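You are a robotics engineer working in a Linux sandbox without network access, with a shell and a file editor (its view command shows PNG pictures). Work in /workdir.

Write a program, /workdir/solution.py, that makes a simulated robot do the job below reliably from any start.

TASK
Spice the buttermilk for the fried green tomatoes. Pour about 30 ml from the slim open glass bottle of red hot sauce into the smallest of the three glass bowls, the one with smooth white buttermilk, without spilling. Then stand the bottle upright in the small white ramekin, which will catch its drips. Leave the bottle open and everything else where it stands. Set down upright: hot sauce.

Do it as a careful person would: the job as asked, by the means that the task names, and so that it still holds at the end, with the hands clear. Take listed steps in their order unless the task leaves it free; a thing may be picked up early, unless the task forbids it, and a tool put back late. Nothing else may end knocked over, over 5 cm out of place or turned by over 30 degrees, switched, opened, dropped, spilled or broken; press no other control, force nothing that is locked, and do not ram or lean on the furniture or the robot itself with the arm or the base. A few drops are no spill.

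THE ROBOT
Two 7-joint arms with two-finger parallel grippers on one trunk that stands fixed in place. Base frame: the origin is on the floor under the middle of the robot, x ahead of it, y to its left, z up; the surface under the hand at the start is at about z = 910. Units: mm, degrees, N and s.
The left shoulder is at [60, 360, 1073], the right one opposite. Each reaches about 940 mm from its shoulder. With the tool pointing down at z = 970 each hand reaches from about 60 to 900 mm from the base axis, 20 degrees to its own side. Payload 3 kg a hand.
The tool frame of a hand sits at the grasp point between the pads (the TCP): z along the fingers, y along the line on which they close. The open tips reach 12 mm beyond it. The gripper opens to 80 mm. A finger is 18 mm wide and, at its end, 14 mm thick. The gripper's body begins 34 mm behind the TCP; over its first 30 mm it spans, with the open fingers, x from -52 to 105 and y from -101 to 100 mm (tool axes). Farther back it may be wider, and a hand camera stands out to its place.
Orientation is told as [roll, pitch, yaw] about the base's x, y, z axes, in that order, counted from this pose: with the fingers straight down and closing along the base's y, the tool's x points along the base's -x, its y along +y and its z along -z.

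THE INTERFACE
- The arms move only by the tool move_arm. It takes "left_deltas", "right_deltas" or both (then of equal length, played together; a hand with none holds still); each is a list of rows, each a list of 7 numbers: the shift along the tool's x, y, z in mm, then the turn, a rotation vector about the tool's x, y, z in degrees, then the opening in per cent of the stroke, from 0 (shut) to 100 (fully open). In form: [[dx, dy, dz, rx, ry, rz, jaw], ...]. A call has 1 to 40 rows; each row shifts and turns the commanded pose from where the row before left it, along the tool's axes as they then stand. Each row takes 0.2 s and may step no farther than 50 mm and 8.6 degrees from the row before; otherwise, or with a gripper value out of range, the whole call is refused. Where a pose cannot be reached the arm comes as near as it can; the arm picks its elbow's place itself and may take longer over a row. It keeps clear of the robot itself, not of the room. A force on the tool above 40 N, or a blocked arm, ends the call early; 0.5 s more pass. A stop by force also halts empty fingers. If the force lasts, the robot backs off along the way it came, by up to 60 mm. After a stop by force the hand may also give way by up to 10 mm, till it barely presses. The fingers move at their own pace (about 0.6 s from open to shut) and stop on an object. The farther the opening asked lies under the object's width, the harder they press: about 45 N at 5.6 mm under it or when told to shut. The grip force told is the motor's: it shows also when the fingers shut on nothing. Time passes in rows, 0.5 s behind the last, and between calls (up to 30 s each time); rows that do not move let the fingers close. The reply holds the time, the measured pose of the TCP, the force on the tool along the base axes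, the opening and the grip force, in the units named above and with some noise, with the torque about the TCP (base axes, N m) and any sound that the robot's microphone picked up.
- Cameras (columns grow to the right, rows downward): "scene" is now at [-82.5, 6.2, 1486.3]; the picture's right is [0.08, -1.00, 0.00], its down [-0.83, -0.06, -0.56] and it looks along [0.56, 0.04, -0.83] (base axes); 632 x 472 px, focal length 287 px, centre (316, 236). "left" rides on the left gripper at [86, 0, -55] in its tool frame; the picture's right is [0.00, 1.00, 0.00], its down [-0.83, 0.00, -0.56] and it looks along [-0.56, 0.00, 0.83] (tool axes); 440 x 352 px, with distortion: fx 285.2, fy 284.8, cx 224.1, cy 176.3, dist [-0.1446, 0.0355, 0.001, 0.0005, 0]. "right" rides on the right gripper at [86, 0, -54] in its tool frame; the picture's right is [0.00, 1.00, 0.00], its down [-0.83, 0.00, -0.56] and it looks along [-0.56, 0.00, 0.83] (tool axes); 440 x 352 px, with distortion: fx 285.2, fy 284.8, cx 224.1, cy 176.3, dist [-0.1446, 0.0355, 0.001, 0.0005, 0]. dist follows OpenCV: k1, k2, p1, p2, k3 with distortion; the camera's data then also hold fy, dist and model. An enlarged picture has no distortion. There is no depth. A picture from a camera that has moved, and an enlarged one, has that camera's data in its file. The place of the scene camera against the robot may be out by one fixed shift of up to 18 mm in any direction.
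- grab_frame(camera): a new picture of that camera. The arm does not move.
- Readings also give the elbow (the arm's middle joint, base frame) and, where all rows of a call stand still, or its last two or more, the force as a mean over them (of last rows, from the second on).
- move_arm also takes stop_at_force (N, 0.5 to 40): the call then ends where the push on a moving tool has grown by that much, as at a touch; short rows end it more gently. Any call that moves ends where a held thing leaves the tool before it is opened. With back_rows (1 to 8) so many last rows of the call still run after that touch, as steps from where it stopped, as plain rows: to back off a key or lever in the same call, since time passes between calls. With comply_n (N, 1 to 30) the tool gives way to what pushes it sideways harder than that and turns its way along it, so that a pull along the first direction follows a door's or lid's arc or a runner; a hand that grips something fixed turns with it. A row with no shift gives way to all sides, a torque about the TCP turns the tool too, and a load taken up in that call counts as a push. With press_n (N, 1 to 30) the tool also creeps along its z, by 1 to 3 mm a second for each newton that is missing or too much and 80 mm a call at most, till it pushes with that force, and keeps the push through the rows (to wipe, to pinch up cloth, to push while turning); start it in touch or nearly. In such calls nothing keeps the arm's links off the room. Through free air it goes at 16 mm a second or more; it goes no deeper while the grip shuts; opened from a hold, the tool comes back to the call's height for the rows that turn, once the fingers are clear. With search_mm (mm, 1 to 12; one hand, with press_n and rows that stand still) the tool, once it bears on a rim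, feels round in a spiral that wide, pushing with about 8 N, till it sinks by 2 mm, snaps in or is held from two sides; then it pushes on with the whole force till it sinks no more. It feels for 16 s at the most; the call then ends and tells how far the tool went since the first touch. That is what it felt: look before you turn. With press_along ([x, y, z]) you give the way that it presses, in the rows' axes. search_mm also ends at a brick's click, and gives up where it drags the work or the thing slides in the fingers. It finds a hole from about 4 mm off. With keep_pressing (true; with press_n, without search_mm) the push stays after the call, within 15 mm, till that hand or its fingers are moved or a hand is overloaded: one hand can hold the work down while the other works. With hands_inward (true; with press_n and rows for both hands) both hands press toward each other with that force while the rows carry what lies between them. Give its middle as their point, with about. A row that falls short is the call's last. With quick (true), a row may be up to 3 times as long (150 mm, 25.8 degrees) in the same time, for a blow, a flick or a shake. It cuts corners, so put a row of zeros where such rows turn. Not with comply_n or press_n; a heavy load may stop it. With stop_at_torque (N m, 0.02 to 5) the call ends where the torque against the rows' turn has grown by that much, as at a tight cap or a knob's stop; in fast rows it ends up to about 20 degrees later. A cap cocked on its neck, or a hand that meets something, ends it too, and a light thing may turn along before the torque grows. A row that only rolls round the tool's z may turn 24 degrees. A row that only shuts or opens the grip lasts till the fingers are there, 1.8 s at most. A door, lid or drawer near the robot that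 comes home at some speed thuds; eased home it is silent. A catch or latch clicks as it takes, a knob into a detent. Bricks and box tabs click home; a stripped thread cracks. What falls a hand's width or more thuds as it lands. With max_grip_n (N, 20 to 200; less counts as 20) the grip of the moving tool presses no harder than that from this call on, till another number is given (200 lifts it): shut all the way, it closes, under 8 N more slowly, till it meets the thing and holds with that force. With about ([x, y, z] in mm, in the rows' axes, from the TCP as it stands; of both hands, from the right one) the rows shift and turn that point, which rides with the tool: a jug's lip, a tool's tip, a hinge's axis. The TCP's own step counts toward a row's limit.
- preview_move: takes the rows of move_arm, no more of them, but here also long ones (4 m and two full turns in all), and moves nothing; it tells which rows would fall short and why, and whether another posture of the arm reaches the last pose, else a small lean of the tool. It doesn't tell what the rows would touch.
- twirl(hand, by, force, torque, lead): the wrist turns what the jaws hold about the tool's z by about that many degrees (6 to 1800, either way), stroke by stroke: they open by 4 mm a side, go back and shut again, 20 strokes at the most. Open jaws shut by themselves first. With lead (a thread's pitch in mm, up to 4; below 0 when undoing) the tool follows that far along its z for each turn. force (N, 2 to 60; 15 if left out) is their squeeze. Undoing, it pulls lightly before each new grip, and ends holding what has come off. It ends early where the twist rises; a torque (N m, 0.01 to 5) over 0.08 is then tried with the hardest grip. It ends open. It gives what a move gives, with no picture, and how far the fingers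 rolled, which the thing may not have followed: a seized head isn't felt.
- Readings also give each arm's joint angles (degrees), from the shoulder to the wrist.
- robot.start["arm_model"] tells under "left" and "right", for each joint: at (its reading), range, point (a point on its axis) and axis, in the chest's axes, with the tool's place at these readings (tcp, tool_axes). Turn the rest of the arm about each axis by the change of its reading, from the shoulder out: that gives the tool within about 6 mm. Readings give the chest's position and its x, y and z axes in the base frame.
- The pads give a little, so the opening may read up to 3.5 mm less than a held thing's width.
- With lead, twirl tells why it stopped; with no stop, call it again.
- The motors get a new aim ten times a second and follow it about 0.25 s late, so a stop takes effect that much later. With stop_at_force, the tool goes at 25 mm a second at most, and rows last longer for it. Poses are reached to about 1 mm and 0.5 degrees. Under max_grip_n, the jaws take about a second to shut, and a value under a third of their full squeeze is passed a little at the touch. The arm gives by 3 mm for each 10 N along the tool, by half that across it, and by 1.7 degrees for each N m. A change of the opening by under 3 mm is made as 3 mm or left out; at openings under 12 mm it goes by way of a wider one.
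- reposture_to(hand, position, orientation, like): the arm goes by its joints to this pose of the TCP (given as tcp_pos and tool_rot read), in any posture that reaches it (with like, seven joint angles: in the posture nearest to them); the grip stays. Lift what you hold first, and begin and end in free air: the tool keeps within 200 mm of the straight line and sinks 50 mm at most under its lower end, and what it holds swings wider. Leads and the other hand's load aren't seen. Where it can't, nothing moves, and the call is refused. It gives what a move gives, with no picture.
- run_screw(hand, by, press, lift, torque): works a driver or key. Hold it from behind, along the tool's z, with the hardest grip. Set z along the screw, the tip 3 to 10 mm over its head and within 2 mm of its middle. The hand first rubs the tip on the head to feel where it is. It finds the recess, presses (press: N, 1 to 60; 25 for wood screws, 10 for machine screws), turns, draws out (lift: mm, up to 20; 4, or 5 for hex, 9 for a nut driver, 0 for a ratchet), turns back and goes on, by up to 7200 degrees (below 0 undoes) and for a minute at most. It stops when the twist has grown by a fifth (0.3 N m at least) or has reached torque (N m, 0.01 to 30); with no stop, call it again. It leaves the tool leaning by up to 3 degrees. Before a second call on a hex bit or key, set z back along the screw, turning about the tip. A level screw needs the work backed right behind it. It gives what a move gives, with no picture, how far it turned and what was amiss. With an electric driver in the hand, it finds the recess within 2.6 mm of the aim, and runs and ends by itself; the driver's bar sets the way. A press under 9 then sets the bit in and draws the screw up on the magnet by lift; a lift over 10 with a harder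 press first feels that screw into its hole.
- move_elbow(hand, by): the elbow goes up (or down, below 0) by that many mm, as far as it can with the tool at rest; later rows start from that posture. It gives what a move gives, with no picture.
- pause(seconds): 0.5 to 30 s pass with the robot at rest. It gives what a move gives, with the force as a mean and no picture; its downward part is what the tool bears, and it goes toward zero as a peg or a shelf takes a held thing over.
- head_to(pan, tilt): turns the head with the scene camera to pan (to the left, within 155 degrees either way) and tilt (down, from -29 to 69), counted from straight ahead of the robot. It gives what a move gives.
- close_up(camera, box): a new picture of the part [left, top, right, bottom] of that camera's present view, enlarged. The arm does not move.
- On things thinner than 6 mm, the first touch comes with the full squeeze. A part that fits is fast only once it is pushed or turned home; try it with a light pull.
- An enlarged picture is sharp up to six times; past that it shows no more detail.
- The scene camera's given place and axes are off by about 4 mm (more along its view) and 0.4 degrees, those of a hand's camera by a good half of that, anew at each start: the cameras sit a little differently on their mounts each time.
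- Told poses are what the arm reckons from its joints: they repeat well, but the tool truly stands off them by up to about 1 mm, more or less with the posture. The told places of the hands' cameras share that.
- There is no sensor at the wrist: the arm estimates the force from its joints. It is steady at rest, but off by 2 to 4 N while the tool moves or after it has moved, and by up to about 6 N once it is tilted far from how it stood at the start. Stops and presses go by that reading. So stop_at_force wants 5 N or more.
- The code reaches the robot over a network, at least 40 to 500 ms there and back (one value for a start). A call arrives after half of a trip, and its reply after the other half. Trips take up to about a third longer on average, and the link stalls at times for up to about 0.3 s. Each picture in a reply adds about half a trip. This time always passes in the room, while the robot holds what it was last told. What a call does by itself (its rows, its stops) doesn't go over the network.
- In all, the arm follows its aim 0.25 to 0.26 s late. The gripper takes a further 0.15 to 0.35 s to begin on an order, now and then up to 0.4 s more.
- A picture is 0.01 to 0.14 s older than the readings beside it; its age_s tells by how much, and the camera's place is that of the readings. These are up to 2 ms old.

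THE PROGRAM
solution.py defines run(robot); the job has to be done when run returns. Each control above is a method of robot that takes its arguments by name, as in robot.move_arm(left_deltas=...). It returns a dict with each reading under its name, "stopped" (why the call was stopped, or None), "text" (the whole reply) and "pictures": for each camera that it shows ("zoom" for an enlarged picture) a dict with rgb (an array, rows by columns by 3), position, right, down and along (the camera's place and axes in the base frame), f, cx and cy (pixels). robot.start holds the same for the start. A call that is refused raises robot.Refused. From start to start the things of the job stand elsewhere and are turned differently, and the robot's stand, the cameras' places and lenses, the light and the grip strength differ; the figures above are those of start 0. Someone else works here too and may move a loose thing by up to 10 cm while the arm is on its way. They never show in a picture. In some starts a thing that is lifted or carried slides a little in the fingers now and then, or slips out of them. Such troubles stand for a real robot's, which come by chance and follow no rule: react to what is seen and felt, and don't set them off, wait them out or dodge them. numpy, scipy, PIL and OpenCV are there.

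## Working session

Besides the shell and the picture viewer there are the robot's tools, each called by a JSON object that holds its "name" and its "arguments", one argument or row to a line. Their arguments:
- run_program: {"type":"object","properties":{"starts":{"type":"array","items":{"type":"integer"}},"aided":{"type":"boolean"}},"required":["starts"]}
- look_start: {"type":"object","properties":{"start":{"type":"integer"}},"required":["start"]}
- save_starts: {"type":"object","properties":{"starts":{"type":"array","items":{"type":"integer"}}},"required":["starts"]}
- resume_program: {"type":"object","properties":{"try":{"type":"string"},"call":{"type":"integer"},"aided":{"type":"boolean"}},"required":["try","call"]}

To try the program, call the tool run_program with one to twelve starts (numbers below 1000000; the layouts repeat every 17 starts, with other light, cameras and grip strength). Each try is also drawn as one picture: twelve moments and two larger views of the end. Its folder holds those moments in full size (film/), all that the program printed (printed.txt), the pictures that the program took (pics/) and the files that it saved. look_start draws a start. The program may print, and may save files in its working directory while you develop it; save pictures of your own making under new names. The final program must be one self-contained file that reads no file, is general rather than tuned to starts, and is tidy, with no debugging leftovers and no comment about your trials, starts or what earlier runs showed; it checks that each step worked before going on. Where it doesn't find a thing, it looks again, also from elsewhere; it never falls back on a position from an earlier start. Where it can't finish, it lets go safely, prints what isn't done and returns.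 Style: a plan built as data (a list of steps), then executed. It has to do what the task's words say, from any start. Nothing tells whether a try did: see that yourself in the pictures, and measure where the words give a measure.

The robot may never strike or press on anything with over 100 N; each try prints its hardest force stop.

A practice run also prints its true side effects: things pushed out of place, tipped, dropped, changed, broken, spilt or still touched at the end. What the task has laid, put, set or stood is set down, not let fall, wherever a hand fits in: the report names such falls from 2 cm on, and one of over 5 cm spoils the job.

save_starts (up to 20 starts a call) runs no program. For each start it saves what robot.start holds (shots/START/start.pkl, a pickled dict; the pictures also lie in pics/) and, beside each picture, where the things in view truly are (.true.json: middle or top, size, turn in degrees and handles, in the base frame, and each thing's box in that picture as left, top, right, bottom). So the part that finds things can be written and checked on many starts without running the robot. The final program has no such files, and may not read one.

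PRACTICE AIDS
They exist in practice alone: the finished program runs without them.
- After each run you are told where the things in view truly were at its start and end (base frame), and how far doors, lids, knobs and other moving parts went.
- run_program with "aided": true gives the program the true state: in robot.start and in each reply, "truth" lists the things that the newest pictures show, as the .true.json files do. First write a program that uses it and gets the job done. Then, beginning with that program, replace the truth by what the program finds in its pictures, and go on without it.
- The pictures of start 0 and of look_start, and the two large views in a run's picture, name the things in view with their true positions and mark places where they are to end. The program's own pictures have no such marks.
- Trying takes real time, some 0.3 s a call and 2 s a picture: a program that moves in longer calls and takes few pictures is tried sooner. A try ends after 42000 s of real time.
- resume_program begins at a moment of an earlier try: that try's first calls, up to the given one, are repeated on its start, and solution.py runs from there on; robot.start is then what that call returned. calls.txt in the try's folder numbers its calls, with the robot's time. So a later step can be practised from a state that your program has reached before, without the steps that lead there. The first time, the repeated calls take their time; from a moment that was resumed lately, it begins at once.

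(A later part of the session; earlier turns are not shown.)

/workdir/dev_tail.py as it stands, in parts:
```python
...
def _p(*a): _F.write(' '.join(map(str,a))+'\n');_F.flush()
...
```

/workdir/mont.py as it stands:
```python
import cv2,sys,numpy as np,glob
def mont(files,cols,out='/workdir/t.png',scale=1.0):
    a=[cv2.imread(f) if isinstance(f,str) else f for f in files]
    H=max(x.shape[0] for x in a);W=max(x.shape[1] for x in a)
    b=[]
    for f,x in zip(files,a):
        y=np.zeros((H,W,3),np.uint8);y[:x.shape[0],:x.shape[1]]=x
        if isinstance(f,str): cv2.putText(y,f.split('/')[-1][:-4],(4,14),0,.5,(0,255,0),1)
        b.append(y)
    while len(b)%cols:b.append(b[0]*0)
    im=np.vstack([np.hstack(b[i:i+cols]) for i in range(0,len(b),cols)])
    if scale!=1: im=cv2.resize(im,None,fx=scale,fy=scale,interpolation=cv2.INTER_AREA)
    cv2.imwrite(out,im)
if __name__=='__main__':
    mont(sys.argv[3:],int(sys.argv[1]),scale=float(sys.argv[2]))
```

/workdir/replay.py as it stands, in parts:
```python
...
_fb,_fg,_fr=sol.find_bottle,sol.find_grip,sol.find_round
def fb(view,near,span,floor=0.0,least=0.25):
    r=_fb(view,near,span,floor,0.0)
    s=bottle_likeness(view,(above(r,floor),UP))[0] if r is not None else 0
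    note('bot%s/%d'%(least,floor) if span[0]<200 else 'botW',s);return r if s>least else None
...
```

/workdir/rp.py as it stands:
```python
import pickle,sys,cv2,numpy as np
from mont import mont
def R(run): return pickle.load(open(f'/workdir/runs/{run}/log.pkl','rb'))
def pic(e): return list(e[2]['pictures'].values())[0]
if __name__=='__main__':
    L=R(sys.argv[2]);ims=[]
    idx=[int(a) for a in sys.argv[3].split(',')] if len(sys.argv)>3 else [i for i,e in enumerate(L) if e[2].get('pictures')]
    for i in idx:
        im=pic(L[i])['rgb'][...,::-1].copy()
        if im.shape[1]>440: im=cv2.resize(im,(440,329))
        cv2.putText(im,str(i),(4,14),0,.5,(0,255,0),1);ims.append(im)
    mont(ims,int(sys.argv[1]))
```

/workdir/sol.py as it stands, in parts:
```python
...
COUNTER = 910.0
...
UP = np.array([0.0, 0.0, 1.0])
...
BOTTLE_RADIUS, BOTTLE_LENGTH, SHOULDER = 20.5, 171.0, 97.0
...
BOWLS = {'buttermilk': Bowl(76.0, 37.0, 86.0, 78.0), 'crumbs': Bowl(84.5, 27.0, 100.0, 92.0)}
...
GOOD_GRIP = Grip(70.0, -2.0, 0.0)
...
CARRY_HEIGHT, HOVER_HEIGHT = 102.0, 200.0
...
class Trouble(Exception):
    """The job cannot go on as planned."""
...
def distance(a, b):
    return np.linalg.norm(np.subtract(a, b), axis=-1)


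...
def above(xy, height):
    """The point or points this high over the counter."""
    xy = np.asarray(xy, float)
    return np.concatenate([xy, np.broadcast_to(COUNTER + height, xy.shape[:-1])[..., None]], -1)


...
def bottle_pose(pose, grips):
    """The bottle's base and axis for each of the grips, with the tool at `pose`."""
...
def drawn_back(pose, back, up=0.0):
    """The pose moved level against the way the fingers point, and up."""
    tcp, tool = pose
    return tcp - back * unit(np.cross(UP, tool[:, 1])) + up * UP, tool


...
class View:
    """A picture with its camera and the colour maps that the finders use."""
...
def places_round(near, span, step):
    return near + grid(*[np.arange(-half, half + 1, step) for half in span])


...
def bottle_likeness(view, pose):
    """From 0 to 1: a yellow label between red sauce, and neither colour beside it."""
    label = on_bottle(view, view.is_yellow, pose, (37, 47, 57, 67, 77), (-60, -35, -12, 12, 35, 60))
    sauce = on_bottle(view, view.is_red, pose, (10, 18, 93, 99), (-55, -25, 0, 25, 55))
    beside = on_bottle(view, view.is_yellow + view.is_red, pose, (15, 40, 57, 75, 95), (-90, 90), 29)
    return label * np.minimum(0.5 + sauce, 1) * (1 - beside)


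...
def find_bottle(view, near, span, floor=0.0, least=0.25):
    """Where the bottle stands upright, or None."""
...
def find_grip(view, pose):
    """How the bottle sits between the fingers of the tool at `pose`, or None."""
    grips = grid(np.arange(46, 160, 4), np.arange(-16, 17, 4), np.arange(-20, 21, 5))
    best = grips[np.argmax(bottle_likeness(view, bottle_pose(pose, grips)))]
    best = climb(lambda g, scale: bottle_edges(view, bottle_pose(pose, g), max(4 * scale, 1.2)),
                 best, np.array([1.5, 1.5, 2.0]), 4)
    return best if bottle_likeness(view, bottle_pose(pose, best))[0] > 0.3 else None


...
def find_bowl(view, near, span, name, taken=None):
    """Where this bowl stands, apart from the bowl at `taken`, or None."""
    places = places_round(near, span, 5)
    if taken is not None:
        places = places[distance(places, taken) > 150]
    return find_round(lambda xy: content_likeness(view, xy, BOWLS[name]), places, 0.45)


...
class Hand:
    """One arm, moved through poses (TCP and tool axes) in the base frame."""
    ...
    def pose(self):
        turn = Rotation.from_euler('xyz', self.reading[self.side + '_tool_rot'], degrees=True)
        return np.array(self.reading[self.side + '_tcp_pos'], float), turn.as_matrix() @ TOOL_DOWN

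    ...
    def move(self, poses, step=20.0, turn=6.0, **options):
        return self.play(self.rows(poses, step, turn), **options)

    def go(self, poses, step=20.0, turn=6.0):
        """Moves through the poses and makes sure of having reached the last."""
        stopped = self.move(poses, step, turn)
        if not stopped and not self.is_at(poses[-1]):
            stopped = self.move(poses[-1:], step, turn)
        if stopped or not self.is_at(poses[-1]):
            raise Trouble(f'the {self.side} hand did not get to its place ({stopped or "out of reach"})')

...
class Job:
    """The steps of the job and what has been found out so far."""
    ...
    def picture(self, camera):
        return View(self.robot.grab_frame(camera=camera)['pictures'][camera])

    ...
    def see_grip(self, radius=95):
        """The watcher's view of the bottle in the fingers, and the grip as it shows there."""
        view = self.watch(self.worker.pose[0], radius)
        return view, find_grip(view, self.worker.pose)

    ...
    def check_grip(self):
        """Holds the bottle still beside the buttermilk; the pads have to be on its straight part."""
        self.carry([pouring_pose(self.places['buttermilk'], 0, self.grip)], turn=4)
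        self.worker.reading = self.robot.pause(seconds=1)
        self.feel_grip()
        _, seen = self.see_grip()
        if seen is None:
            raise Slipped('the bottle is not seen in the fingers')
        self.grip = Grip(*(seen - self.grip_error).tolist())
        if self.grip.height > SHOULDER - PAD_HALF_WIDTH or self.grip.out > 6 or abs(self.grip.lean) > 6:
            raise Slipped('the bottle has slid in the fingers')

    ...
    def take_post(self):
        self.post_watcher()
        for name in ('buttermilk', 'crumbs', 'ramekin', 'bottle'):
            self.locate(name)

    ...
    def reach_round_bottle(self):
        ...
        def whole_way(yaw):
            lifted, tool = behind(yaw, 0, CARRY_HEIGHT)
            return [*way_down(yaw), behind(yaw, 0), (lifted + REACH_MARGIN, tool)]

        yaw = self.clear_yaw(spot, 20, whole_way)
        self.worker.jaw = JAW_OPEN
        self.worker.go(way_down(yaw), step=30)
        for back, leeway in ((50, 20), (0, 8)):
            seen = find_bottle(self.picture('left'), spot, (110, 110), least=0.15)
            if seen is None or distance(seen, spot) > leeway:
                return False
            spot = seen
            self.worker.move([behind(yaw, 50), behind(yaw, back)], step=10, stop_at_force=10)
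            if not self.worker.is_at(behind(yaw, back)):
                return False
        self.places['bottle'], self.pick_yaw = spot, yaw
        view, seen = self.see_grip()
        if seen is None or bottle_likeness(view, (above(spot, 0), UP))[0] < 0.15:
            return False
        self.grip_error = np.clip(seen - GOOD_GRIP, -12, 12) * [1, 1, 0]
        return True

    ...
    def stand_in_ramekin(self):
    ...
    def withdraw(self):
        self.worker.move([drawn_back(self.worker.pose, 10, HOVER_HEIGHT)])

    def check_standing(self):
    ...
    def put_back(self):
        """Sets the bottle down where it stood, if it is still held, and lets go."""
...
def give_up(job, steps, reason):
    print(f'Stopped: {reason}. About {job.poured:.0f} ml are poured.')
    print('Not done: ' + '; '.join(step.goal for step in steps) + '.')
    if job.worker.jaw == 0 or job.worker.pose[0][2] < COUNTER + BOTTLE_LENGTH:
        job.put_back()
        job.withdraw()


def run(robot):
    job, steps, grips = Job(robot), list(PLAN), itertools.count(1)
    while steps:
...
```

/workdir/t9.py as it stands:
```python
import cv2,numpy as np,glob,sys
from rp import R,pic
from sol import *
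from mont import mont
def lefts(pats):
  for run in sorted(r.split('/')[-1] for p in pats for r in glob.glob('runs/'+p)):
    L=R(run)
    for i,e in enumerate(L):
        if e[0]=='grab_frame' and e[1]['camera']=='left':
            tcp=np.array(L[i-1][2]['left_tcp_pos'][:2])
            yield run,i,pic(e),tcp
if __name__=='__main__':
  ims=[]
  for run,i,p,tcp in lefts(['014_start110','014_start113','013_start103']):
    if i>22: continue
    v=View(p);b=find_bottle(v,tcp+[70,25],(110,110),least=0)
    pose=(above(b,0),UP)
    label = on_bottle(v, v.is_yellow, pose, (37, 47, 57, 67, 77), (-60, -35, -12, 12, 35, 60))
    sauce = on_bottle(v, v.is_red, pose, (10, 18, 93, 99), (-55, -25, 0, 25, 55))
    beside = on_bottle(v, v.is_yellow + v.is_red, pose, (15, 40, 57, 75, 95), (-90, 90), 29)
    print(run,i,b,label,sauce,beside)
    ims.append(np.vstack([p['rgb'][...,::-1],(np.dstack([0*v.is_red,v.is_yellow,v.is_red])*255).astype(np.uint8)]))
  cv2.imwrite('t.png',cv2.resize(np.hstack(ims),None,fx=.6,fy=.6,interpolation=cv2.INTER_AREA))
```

View /workdir/t.png

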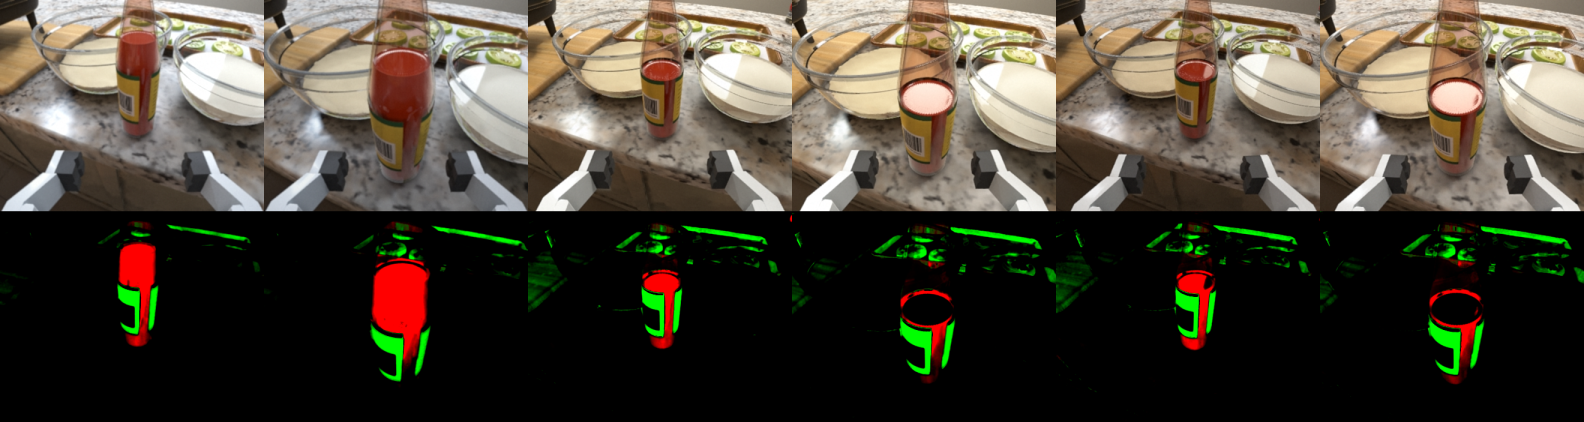

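```bash
cd /workdir && python3 - <<'EOF'
from t9 import *
riv=[];tru=[];err=[]
for run,i,p,tcp in lefts(['013_*','014_*']):
    v=View(p);b=find_bottle(v,tcp+[70,25],(110,110),least=0)
    pl=places_round(b,(110,110),5);s=bottle_likeness(v,(above(pl,0),UP))
    d=distance(pl,b);riv.append(s[d>60].max());tru.append(s[d<5].max())
    t=np.round((b-[282,175])/50)*50+[282,175];err.append(b-t)
print('rival',np.sort(riv)[-6:].round(2),'true',np.sort(tru)[:6].round(2));err=np.array(err);print(err.min(0),err.max(0))
for run in sorted(r.split('/')[-1] for p in ['013_*','014_*','010_*'] for r in glob.glob('runs/'+p)):
    L=R(run)
    for i,e in enumerate(L):
        if e[0]=='close_up' and i>4 and L[i-2][0]=='grab_frame' and L[i-2][1]['camera']=='left':
            h=Hand.__new__(Hand);h.side='left';h.reading=L[i-1][2]
            v=View(pic(e));g=find_grip(v,h.pose)
            print(run[9:],(g-GOOD_GRIP).round(0),'%.2f'%bottle_likeness(v,bottle_pose(h.pose,GOOD_GRIP))[0],end='; ')
EOF
```

```text
rival [0.12 0.12 0.13 0.13 0.13 0.14] true [0.18 0.2  0.2  0.23 0.24 0.26]
[-2.9  -4.35] [6.5 5.3]
12 [-3.  6. -0.] 0.39; 12 [-4.  6. -0.] 0.37; 12 [-3.  6. -1.] 0.38; 12 [-3.  6. -1.] 0.38; 15 [-1. -1.  0.] 0.43; 3 [ 1. -3. -0.] 0.44; 6 [-0.  4. -0.] 0.50; 101 [-2.  0.  0.] 0.51; 102 [-4.  3. -0.] 0.37; 103 [-0. -5.  2.] 0.31; 104 [-2. -2.  0.] 0.37; 105 [-0. -4.  0.] 0.43; 106 [0. 1. 0.] 0.55; 107 [-2.  1.  0.] 0.38; 108 [ 3. -2. -0.] 0.39; 109 [-1.  0.  0.] 0.53; 109 [-2.  1. -0.] 0.48; 110 [ 2. -2. -0.] 0.48; 111 [ 0. -3.  0.] 0.46; 112 [-3.  7. -0.] 0.34; 113 [-4.  1.  0.] 0.53; 113 [-4.  2. -0.] 0.48; 114 [ 1. -6. -0.] 0.34; 114 [ 1. -6.  0.] 0.42; 115 [-10.  -1.  -0.] 0.25; 115 [-10.  -2.   0.] 0.17; 116 [-2. -2.  0.] 0.38; 117 [-2.  0.  0.] 0.41; 
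```

```bash
cd /workdir && python3 - <<'EOF'
s=open('sol.py').read()
def rep(a,b):
    global s
    assert s.count(a)==1,(s.count(a),a)
    s=s.replace(a,b)
rep("find_bottle(self.picture('left'), spot, (110, 110), least=0.15)","find_bottle(self.picture('left'), spot, (30, 30), least=0.1)")
rep('''        view, seen = self.see_grip()
        if seen is None or bottle_likeness(view, (above(spot, 0), UP))[0] < 0.15:
            return False
        self.grip_error = np.clip(seen - GOOD_GRIP, -12, 12) * [1, 1, 0]
''','''        _, seen = self.see_grip()
        if seen is None or np.abs(seen - GOOD_GRIP).max() > 18:
            return False
        self.grip_error = (seen - GOOD_GRIP) * [1, 1, 0]
''')
rep("bottle_pose(pose, best))[0] > 0.3 else None","bottle_pose(pose, best))[0] > 0.2 else None")
rep('''        self.worker.move([drawn_back(self.worker.pose, 10, HOVER_HEIGHT)])
''','''        self.worker.go([drawn_back(self.worker.pose, 10, HOVER_HEIGHT)])
''')
rep('''    if job.worker.jaw == 0 or job.worker.pose[0][2] < COUNTER + BOTTLE_LENGTH:
        job.put_back()
        job.withdraw()
''','''    try:
        if job.worker.jaw == 0 or job.worker.pose[0][2] < COUNTER + BOTTLE_LENGTH:
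            job.put_back()
            job.withdraw()
    except (Trouble, job.robot.Refused) as trouble:
        print(f'The hand is not clear: {trouble}.')
''')
open('sol.py','w').write(s)
EOF
sed -i 's/def fb(view,near,span,floor=0.0,least=0.25):/def fb(view,near,span,floor=0.0,least=0.25):/' replay.py; python3 replay.py '014_start11[0345]' '013_start103'; sed -n '/^class Job/,$p' sol.py | sed -n '75,290p'; awk 'length>115' sol.py
```

```text
103 bot0.1/0 0.22 bot0.25/0 0.88 bot0.25/70 0.53 bot0.25/8 0.45 botW 0.72 bowl 0.81 bowlW 0.68 grip_check 0.53 grip_measu 0.31 grip_reach 0.39 ram 0.59 ramW 0.93 
110 bot0.1/0 0.18 bot0.25/0 0.94 bot0.25/70 0.77 bot0.25/8 0.61 botW 0.91 bowl 0.86 bowlW 0.61 grip_check 0.64 grip_measu 0.56 grip_reach 0.58 ram 0.55 ramW 0.89 
113 bot0.1/0 0.20 bot0.25/0 0.89 bot0.25/70 0.84 bot0.25/8 0.62 botW 0.86 bowl 0.88 bowlW 0.69 grip_check 0.65 grip_measu 0.47 grip_reach 0.58 ram 0.62 ramW 0.82 
114 bot0.1/0 0.33 bot0.25/0 0.93 bot0.25/70 0.73 bot0.25/8 0.52 botW 0.83 bowl 0.83 bowlW 0.75 grip_check 0.62 grip_measu 0.47 grip_reach 0.51 ram 0.62 ramW 0.92 
115 bot0.1/0 0.34 bot0.25/0 0.93 bot0.25/70 0.84 bot0.25/8 0.61 botW 0.80 bowl 0.81 bowlW 0.73 grip_check 0.64 grip_measu 0.39 grip_reach 0.47 ram 0.67 ramW 0.93 
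        ramekin, bottle = find_ramekin(view, near, (35, 35)), find_bottle(view, near, (35, 35), height)
        return None if ramekin is None or bottle is None else ramekin - bottle

    def is_in_ramekin(self):
        off = self.off_ramekin(RAMEKIN_FLOOR)
        return off is not None and np.linalg.norm(off) < 17

    # Holding

    def feel_grip(self):
        if abs(self.worker.held_width - (2 * BOTTLE_RADIUS - 1.5)) > 2.5:
            raise Slipped('the bottle has slipped in the fingers')

    def check_grip(self):
        """Holds the bottle still beside the buttermilk; the pads have to be on its straight part."""
        self.carry([pouring_pose(self.places['buttermilk'], 0, self.grip)], turn=4)
        self.worker.reading = self.robot.pause(seconds=1)
        self.feel_grip()
        _, seen = self.see_grip()
        if seen is None:
            raise Slipped('the bottle is not seen in the fingers')
        self.grip = Grip(*(seen - self.grip_error).tolist())
        if self.grip.height > SHOULDER - PAD_HALF_WIDTH or self.grip.out > 6 or abs(self.grip.lean) > 6:
            raise Slipped('the bottle has slid in the fingers')

    def carry(self, poses, **pace):
        try:
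            self.worker.go(poses, **pace)
        finally:
            self.feel_grip()

    def clear_yaw(self, spot, usual, path):
        """The yaw to reach in to `spot` with: clear of the bowls, and with `path` in reach."""
        bowls = {name: self.places[name] for name in BOWLS if name in self.places}
        gaps = {yaw: hand_clearance(spot, yaw, bowls) for yaw in range(usual - 51, usual + 52, 3)}
        for yaw in sorted(gaps, key=lambda yaw: abs(yaw - usual) / 10 - min(gaps[yaw], 15)):
            if gaps[yaw] > LEAST_GAP and self.worker.can_reach(path(yaw)):
                return yaw
        raise Trouble('no way in is both clear and in reach')

    def lower_until_touch(self, floor):
        """Lowers the bottle gently; tells whether it bears on something, felt twice at one height."""
        tcp, tool = self.worker.pose
        lowest = above(tcp[:2], floor + GOOD_GRIP.height - 14), tool
        for attempt in range(5):
            before = self.worker.pose[0][2]
            if not self.worker.move([lowest], step=2.5, stop_at_force=TOUCH_FORCE) or not self.worker.held_width:
                return False
            if attempt and before - self.worker.pose[0][2] < 1.5:
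                return True
        return False

    def release(self):
        self.worker.set_jaw(JAW_OPEN)
        self.worker.move([drawn_back(self.worker.pose, 70)], step=12)

    # Steps

    def survey(self):
        """Tells the buttermilk from the crumbs by size and colour, with the head's camera."""
        for pan, tilt in HEAD_VIEWS:
            self.robot.head_to(pan=pan, tilt=tilt)
            view = self.picture('scene')
            milk = find_bowl(view, *WORK_AREA, 'buttermilk')
            crumbs = None if milk is None else find_bowl(view, *WORK_AREA, 'crumbs', milk)
            if crumbs is not None and content_tint(view, milk) < content_tint(view, crumbs):
                self.places.update(buttermilk=milk, crumbs=crumbs)
                return
        raise Trouble('the buttermilk is not to be seen')

    def take_post(self):
        self.post_watcher()
        for name in ('buttermilk', 'crumbs', 'ramekin', 'bottle'):
            self.locate(name)

    def turn_sideways(self):
        """Brings the working hand behind the bottle and high above it, fingers nearly level."""
        for yaw in (20, 35, 5, 50):
            pose = drawn_back(tool_pose(above(self.places['bottle'], 0), yaw, GOOD_GRIP), 100, HOVER_HEIGHT)
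            try:
                self.worker.reposture(pose, SIDE_POSTURE)
            except self.robot.Refused:
                continue
            if self.worker.is_at(pose):
                return
        raise Trouble('the bottle is out of reach')

    def reach_round_bottle(self):
        """Brings the open fingers round the bottle; tells whether it stayed where it was seen."""
        self.locate('buttermilk')
        spot = self.locate('bottle')

        def behind(yaw, back, up=0.0):
            return drawn_back(tool_pose(above(spot, 0), yaw, GOOD_GRIP), back, up)

        def way_down(yaw):
            tcp, tool = self.worker.pose
            hover = behind(yaw, 100, HOVER_HEIGHT)
            return [(np.append(tcp[:2], hover[0][2]), tool), hover, behind(yaw, 100, 10)]

        def whole_way(yaw):
            lifted, tool = behind(yaw, 0, CARRY_HEIGHT)
            return [*way_down(yaw), behind(yaw, 0), (lifted + REACH_MARGIN, tool)]

        yaw = self.clear_yaw(spot, 20, whole_way)
        self.worker.jaw = JAW_OPEN
        self.worker.go(way_down(yaw), step=30)
        for back, leeway in ((50, 20), (0, 8)):
            seen = find_bottle(self.picture('left'), spot, (30, 30), least=0.1)
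            if seen is None or distance(seen, spot) > leeway:
                return False
            spot = seen
            self.worker.move([behind(yaw, 50), behind(yaw, back)], step=10, stop_at_force=10)
            if not self.worker.is_at(behind(yaw, back)):
                return False
        self.places['bottle'], self.pick_yaw = spot, yaw
        _, seen = self.see_grip()
        if seen is None or np.abs(seen - GOOD_GRIP).max() > 18:
            return False
        self.grip_error = (seen - GOOD_GRIP) * [1, 1, 0]
        return True

    def take_bottle(self):
        for _ in range(5):
            if self.reach_round_bottle():
                self.worker.set_jaw(0.0)
                self.grip, self.tilt_error = GOOD_GRIP, 0.0
                self.feel_grip()
                return
            self.worker.move([drawn_back(self.worker.pose, 60)], step=12)
        raise Trouble('the fingers did not get round the bottle')

    def lift_bottle(self):
        self.carry([drawn_back(self.worker.pose, 0, CARRY_HEIGHT)], step=6)

    def measure_sauce(self):
        """Reads how much is in the bottle, from one place after another till two readings agree."""
        self.check_grip()
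        most = self.contents[-1] + 5 if self.contents else np.inf
        readings = []
        try:
            for shift in STEEP_POSTS:
                self.post_watcher(shift)
                view, seen = self.see_grip(radius=70)
                new = None if seen is None else find_content(view, bottle_pose(self.worker.pose, seen), most)
                if new is None:
                    continue
                for old in readings:
                    if abs(new - old) < 2.5:
                        self.contents.append((new + old) / 2)
                        return self.contents[-1]
                readings.append(new)
        finally:
            self.post_watcher()
        self.check_grip()
        raise Trouble('the level of the sauce is not to be seen')

    def pour_at(self, tilt, content):
        """Tips the bottle to this tilt for a while; tells whether the bowl was there for it."""
        bowl = self.places['buttermilk']
        brink = min(tilt - 8, tilt_keeping(content, head=0) - 4)

        def poses(tilts):
            return [pouring_pose(bowl, t, self.grip) for t in tilts]

        try:
            self.carry(poses(np.linspace(0, brink, 15)), step=25)
            seen = self.glance('buttermilk')
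            if seen is None or distance(seen, bowl) > 12:
                return False
            there_and_back = [*np.linspace(brink, tilt, 12)[1:], *[tilt] * 24, *np.linspace(tilt, brink, 5)[1:]]
            self.carry(poses(there_and_back), step=25)
            return True
        finally:
            tilted = np.degrees(np.arctan2(-self.worker.pose[1][2, 2], self.worker.pose[1][2, 0])) - GRIP_PITCH
            self.worker.move(poses(np.linspace(tilted, 0, 15)[1:]), step=25)

    def pour(self, dose):
        """Pours in portions, each reckoned from the level and from what the last one gave."""
        self.locate('buttermilk')
        content = self.measure_sauce()
        for _ in range(MOST_PORTIONS):
            if self.poured > dose - DOSE_TOLERANCE:
                return
            tilt = tilt_keeping(content - next_portion(self.poured, dose)) + self.tilt_error
            lean = self.grip.lean
            tipped = self.pour_at(tilt, content)
            self.locate('buttermilk')
            before, content = content, self.measure_sauce()
            if tipped:
                ran = before - content > 1.5
                self.tilt_error = tilt - tilt_keeping(content) + (0.0 if ran else 0.5)
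            if self.grip.lean > lean + 1:
                self.tilt_error -= self.grip.lean - lean
        raise Trouble('the sauce does not run as it should')

    def stand_in_ramekin(self):
        def over(yaw, height):
            return tool_pose(above(spot, height), yaw, self.grip)

        def way_in(yaw):
            return [over(yaw, CARRY_HEIGHT), over(yaw, RAMEKIN_FLOOR), drawn_back(over(yaw, RAMEKIN_FLOOR), 50)]

        hover = RAMEKIN_HEIGHT + 25
        for _ in range(4):
            self.check_grip()
            spot = self.locate('ramekin')
            yaw = self.clear_yaw(spot, -12, way_in)
            self.carry([over(yaw, CARRY_HEIGHT), over(yaw, hover)], step=15)
            off = self.off_ramekin(hover)
            if off is not None and np.linalg.norm(off) < 18:
                spot = spot + off - PALM_ROOM * facing(yaw)[:2, 2]
                self.carry([over(yaw, hover)])
                touched = self.lower_until_touch(RAMEKIN_FLOOR)
                too_high = self.worker.pose[0][2] - over(yaw, RAMEKIN_FLOOR)[0][2]
                is_down = (touched and too_high < 25) or not self.worker.held_width
        return find_bowl(view, near, span, name, self.places.get('crumbs' if name == 'buttermilk' else 'buttermilk'))
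```

```bash
cd /workdir && python3 - <<'EOF'
s=open('sol.py').read()
def rep(a,b):
    global s
    assert s.count(a)==1,(s.count(a),a)
    s=s.replace(a,b)
rep('''        return find_bowl(view, near, span, name, self.places.get('crumbs' if name == 'buttermilk' else 'buttermilk'))
''','''        other_bowl = self.places['crumbs' if name == 'buttermilk' else 'buttermilk']
        return find_bowl(view, near, span, name, other_bowl)
''')
rep("for name in BOWLS if name in self.places}","for name in BOWLS}")
rep('''        self.check_grip()
        raise Trouble('the level''','''        self.check_grip()  # a slip may be what hides the level
        raise Trouble('the level''')
rep('''    def stand_in_ramekin(self):
''','''    def stand_in_ramekin(self):
        """Lines the bottle up by sight, lowers it by feel, and lets go once it is seen inside."""
''')
rep('''    def take_post(self):
''','''    def take_post(self):
        """Brings the watcher to its place and finds each thing of the job from there."""
''')
open('sol.py','w').write(s)
EOF
cat > exp5.py <<'EOF'

_pa=Job.pour_at;_n=[0]
def _pour_at(self,tilt,content):
    _n[0]+=1
    off={1:[-20,-55],3:[15,15]}.get(_n[0])
    if off: self.places['buttermilk']=self.places['buttermilk']+off;_p('INJECT',off)
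    return _pa(self,tilt,content)
Job.pour_at=_pour_at
EOF
cat sol.py exp5.py dev_tail.py > solution.py; python3 -m pyflakes sol.py 2>&1 | head
```

```text
python3.13: No module named pyflakes
```

{"name": "run_program", "arguments": {
  "starts": [112],
  "aided": true
}}

```text
start 112: the program crashed; ended at 35 s after 38 calls; force stops 0; side effects: hot sauce is still touched; picture: runs/019_start112/film.png
truly, at the start (base frame, mm): hot sauce bottle middle [282.0, 175.0, 995.0], turned 128.0 degrees; buttermilk bowl middle [378.0, 71.0, 949.0], turned 90.0 degrees; sauce bowl middle [302.0, -131.0, 933.0], turned 72.0 degrees; flour bowl middle [490.0, -150.0, 963.0], turned 90.0 degrees; whisk middle [550.0, -325.0, 937.0], turned -180.0 degrees; dial thermometer middle [307.0, 559.0, 1029.0], turned -10.0 degrees; crumb bowl middle [379.0, 266.0, 956.0], turned 90.0 degrees; green tomato slice middle [544.0, 291.0, 920.0], turned 90.0 degrees; dredging fork middle [695.0, -200.0, 921.0], turned 94.0 degrees; teaspoon middle [665.0, -70.0, 917.0], turned 176.0 degrees; salt jar cap middle [292.0, -305.0, 969.0], turned 102.0 degrees; green tomato slice middle [534.0, 215.0, 921.0], turned 137.0 degrees; green tomato slice middle [650.0, 291.0, 920.0], turned -82.0 degrees; glass lid middle [380.0, 637.0, 1093.0], turned 71.0 degrees; salt jar middle [292.0, -305.0, 942.0], turned 102.0 degrees; green tomato slice middle [537.0, 143.0, 920.0], turned -176.0 degrees
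truly, at the end (base frame, mm): hot sauce bottle middle [276.0, 69.0, 1098.0], turned 106.0 degrees; buttermilk bowl middle [378.0, 71.0, 949.0], turned 90.0 degrees; sauce bowl middle [302.0, -131.0, 933.0], turned 72.0 degrees; crumb bowl middle [379.0, 266.0, 956.0], turned 90.0 degrees; green tomato slice middle [547.0, 58.0, 920.0], turned -129.0 degrees; green tomato slice middle [537.0, 143.0, 920.0], turned -176.0 degrees; hot sauce cap middle [280.0, -210.0, 917.0], turned 90.0 degrees; flour bowl middle [490.0, -150.0, 963.0], turned 90.0 degrees; green tomato slice middle [534.0, 215.0, 921.0], turned 137.0 degrees; green tomato slice middle [544.0, 291.0, 920.0], turned 90.0 degrees; baking tray middle [609.0, 176.0, 922.0], turned 88.0 degrees; paper towel middle [609.0, 177.0, 914.0], its own corners [[716.0, -2.0, 915.0], [726.0, 350.0, 914.0], [502.0, 356.0, 914.0], [492.0, 4.0, 914.0]], 100% lying open; salt jar cap middle [292.0, -305.0, 969.0], turned 102.0 degrees; salt jar middle [292.0, -305.0, 942.0], turned 102.0 degrees; green tomato slice middle [646.0, 126.0, 920.0], turned 12.0 degrees; green tomato slice middle [656.0, 47.0, 920.0], turned 59.0 degrees
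Traceback (most recent call last):
  File "solution.py", line 837, in run
    try: _run(_Rec(robot))
         ~~~~^^^^^^^^^^^^^
  File "solution.py", line 791, in run
    steps[0].action(job, *steps[0].arguments)
    ~~~~~~~~~~~~~~~^^^^^^^^^^^^^^^^^^^^^^^^^^
  File "solution.py", line 696, in pour
    tipped = self.pour_at(tilt, content)
  File "solution.py", line 830, in f
    r=g(*a,**k);_p('    ',name,[x for x in a if isinstance(x,(str,float,int))],'->',r,*([np.array(a[0].grip),'terr %.2f'%a[0].tilt_error] if name=='measure_sauce' else []));return r
  File "solution.py", line 803, in _pour_at
    _n[0]+=1
TypeError: can only concatenate str (not "int") to str
```

```bash
cd /workdir && cp sol.py solution.py; grep -E "INJECT|None|pour_at|measure|off_ram|clear_yaw" runs/019_start112/log.txt | cut -c1-120
```

```text
     clear_yaw [20] -> 23
     measure_sauce [] -> 107.1153656123069 [71.1 -3.  -1.2] terr 0.00
```

```bash
cd /workdir && sed -i 's/_n\b/_calls/g' exp5.py && cat sol.py exp5.py dev_tail.py > solution.py
```

```text
(no output)
```

{"name": "run_program", "arguments": {
  "starts": [112],
  "aided": true
}}

```text
start 112: the program ran to its end; ended at 137 s after 121 calls; force stops 0; side effects: none; picture: runs/020_start112/film.png
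truly, at the start (base frame, mm): hot sauce bottle middle [282.0, 175.0, 995.0], turned 128.0 degrees; buttermilk bowl middle [378.0, 71.0, 949.0], turned 90.0 degrees; sauce bowl middle [302.0, -131.0, 933.0], turned 72.0 degrees; flour bowl middle [490.0, -150.0, 963.0], turned 90.0 degrees; whisk middle [550.0, -325.0, 937.0], turned -180.0 degrees; dial thermometer middle [307.0, 559.0, 1029.0], turned -10.0 degrees; crumb bowl middle [379.0, 266.0, 956.0], turned 90.0 degrees; green tomato slice middle [544.0, 291.0, 920.0], turned 90.0 degrees; dredging fork middle [695.0, -200.0, 921.0], turned 94.0 degrees; teaspoon middle [665.0, -70.0, 917.0], turned 176.0 degrees; salt jar cap middle [292.0, -305.0, 969.0], turned 102.0 degrees; green tomato slice middle [534.0, 215.0, 921.0], turned 137.0 degrees; green tomato slice middle [650.0, 291.0, 920.0], turned -82.0 degrees; glass lid middle [380.0, 637.0, 1093.0], turned 71.0 degrees; salt jar middle [292.0, -305.0, 942.0], turned 102.0 degrees; green tomato slice middle [537.0, 143.0, 920.0], turned -176.0 degrees
truly, at the end (base frame, mm): hot sauce bottle middle [304.0, -131.0, 1004.0], turned 94.0 degrees; buttermilk bowl middle [378.0, 71.0, 949.0], turned 90.0 degrees; sauce bowl middle [302.0, -131.0, 933.0], turned 72.0 degrees; hot sauce cap middle [280.0, -210.0, 917.0], turned 90.0 degrees; salt jar cap middle [292.0, -305.0, 969.0], turned 102.0 degrees; salt jar middle [292.0, -305.0, 942.0], turned 102.0 degrees; flour bowl middle [490.0, -150.0, 963.0], turned 90.0 degrees; green tomato slice middle [547.0, 58.0, 920.0], turned -129.0 degrees; teaspoon middle [665.0, -70.0, 917.0], turned 176.0 degrees
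Done: about 29 ml poured, and the bottle stands in the ramekin.
```

```bash
cd /workdir && cp sol.py solution.py; grep -E "INJECT|None|pour_at|measure|off_ram|clear_yaw" runs/020_start112/log.txt | cut -c1-120
```

```text
     clear_yaw [20] -> 23
     measure_sauce [] -> 107.85487775392579 [71.9 -2.4 -1.2] terr 0.00
INJECT [-20, -55]
     find_bowl ['buttermilk'] -> None
     pour_at [85.64470699953944, 107.85487775392579] -> False
     find_bowl ['buttermilk'] -> None
     measure_sauce [] -> 107.9774816362721 [72.4 -3.  -1. ] terr 0.00
     pour_at [85.64470699953944, 107.9774816362721] -> True
     measure_sauce [] -> 92.3835585270544 [71.9 -3.  -0.8] terr 0.00
INJECT [15, 15]
     pour_at [87.51033100965932, 92.3835585270544] -> False
     measure_sauce [] -> 92.51941670135889 [71.8 -2.8 -1.2] terr 0.56
     pour_at [87.51033100965932, 92.51941670135889] -> True
     measure_sauce [] -> 79.20531561951864 [71.6 -2.6 -0.8] terr 0.56
     clear_yaw [-12] -> -12
     off_ramekin [70.0] -> [-3.  -0.2]
     off_ramekin [8.0] -> [-0.5  1.8]
     off_ramekin [8.0] -> [-1.  0.]
```

```bash
cd /workdir && cp sol.py solution.py && python3 -m py_compile solution.py && wc -l solution.py && grep -nE "open\(|pickle|truth|#" solution.py | grep -v -- "-----" | cut -c1-140; python3 - <<'EOF'
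import ast,re
s=open('/workdir/solution.py').read();t=ast.parse(s)
names=[n.name for n in ast.walk(t) if isinstance(n,(ast.FunctionDef,ast.ClassDef))]+[x.id for n in t.body if isinstance(n,ast.Assign) for g in n.targets for x in ast.walk(g) if isinstance(x,ast.Name)]
print('unused:',[n for n in names if len(re.findall(r'\b'+n+r'\b',s))<2])
EOF
```

```text
799 solution.py
20:WORK_AREA = np.array([450.0, 0.0]), (300, 500)  # middle and half sides
23:# The bottle; heights count from its base.
28:RESTING_HEAD = 3.0  # the thick sauce all but stops running when it stands this far over the lip
30:# The vessels; heights count from the counter.
35:# The grip: how high on the bottle the TCP is, how far ahead of it the bottle's axis runs,
36:# and how far the bottle leans forward in the fingers.
43:PALM_ROOM = 3.0  # the bottle stands this far short of the ramekin's middle, so the palm clears the rim
44:LEAST_GAP = -12.0  # between the bowls and the box round the hand, whose corners are empty
45:REACH_MARGIN = np.array([0.0, 6.0, 0.0])  # toward the working shoulder
49:# The watching camera: its place from the buttermilk, shifts to other places to look from,
50:# shifts to places steep enough to see the sauce behind the label, and its mount.
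441:        self.watched = None  # the watcher's whole view, while it stands still
444:        self.grip_error = np.zeros(3)  # what the watcher makes of a grip that is known
445:        self.tilt_error = 0.0  # how much more tilt the sauce needs than was reckoned
446:        self.contents = []  # each reading of how much sauce is in the bottle
452:    # Looking
516:    # Holding
565:    # Steps
664:        self.check_grip()  # a slip may be what hides the level
unused: []
```

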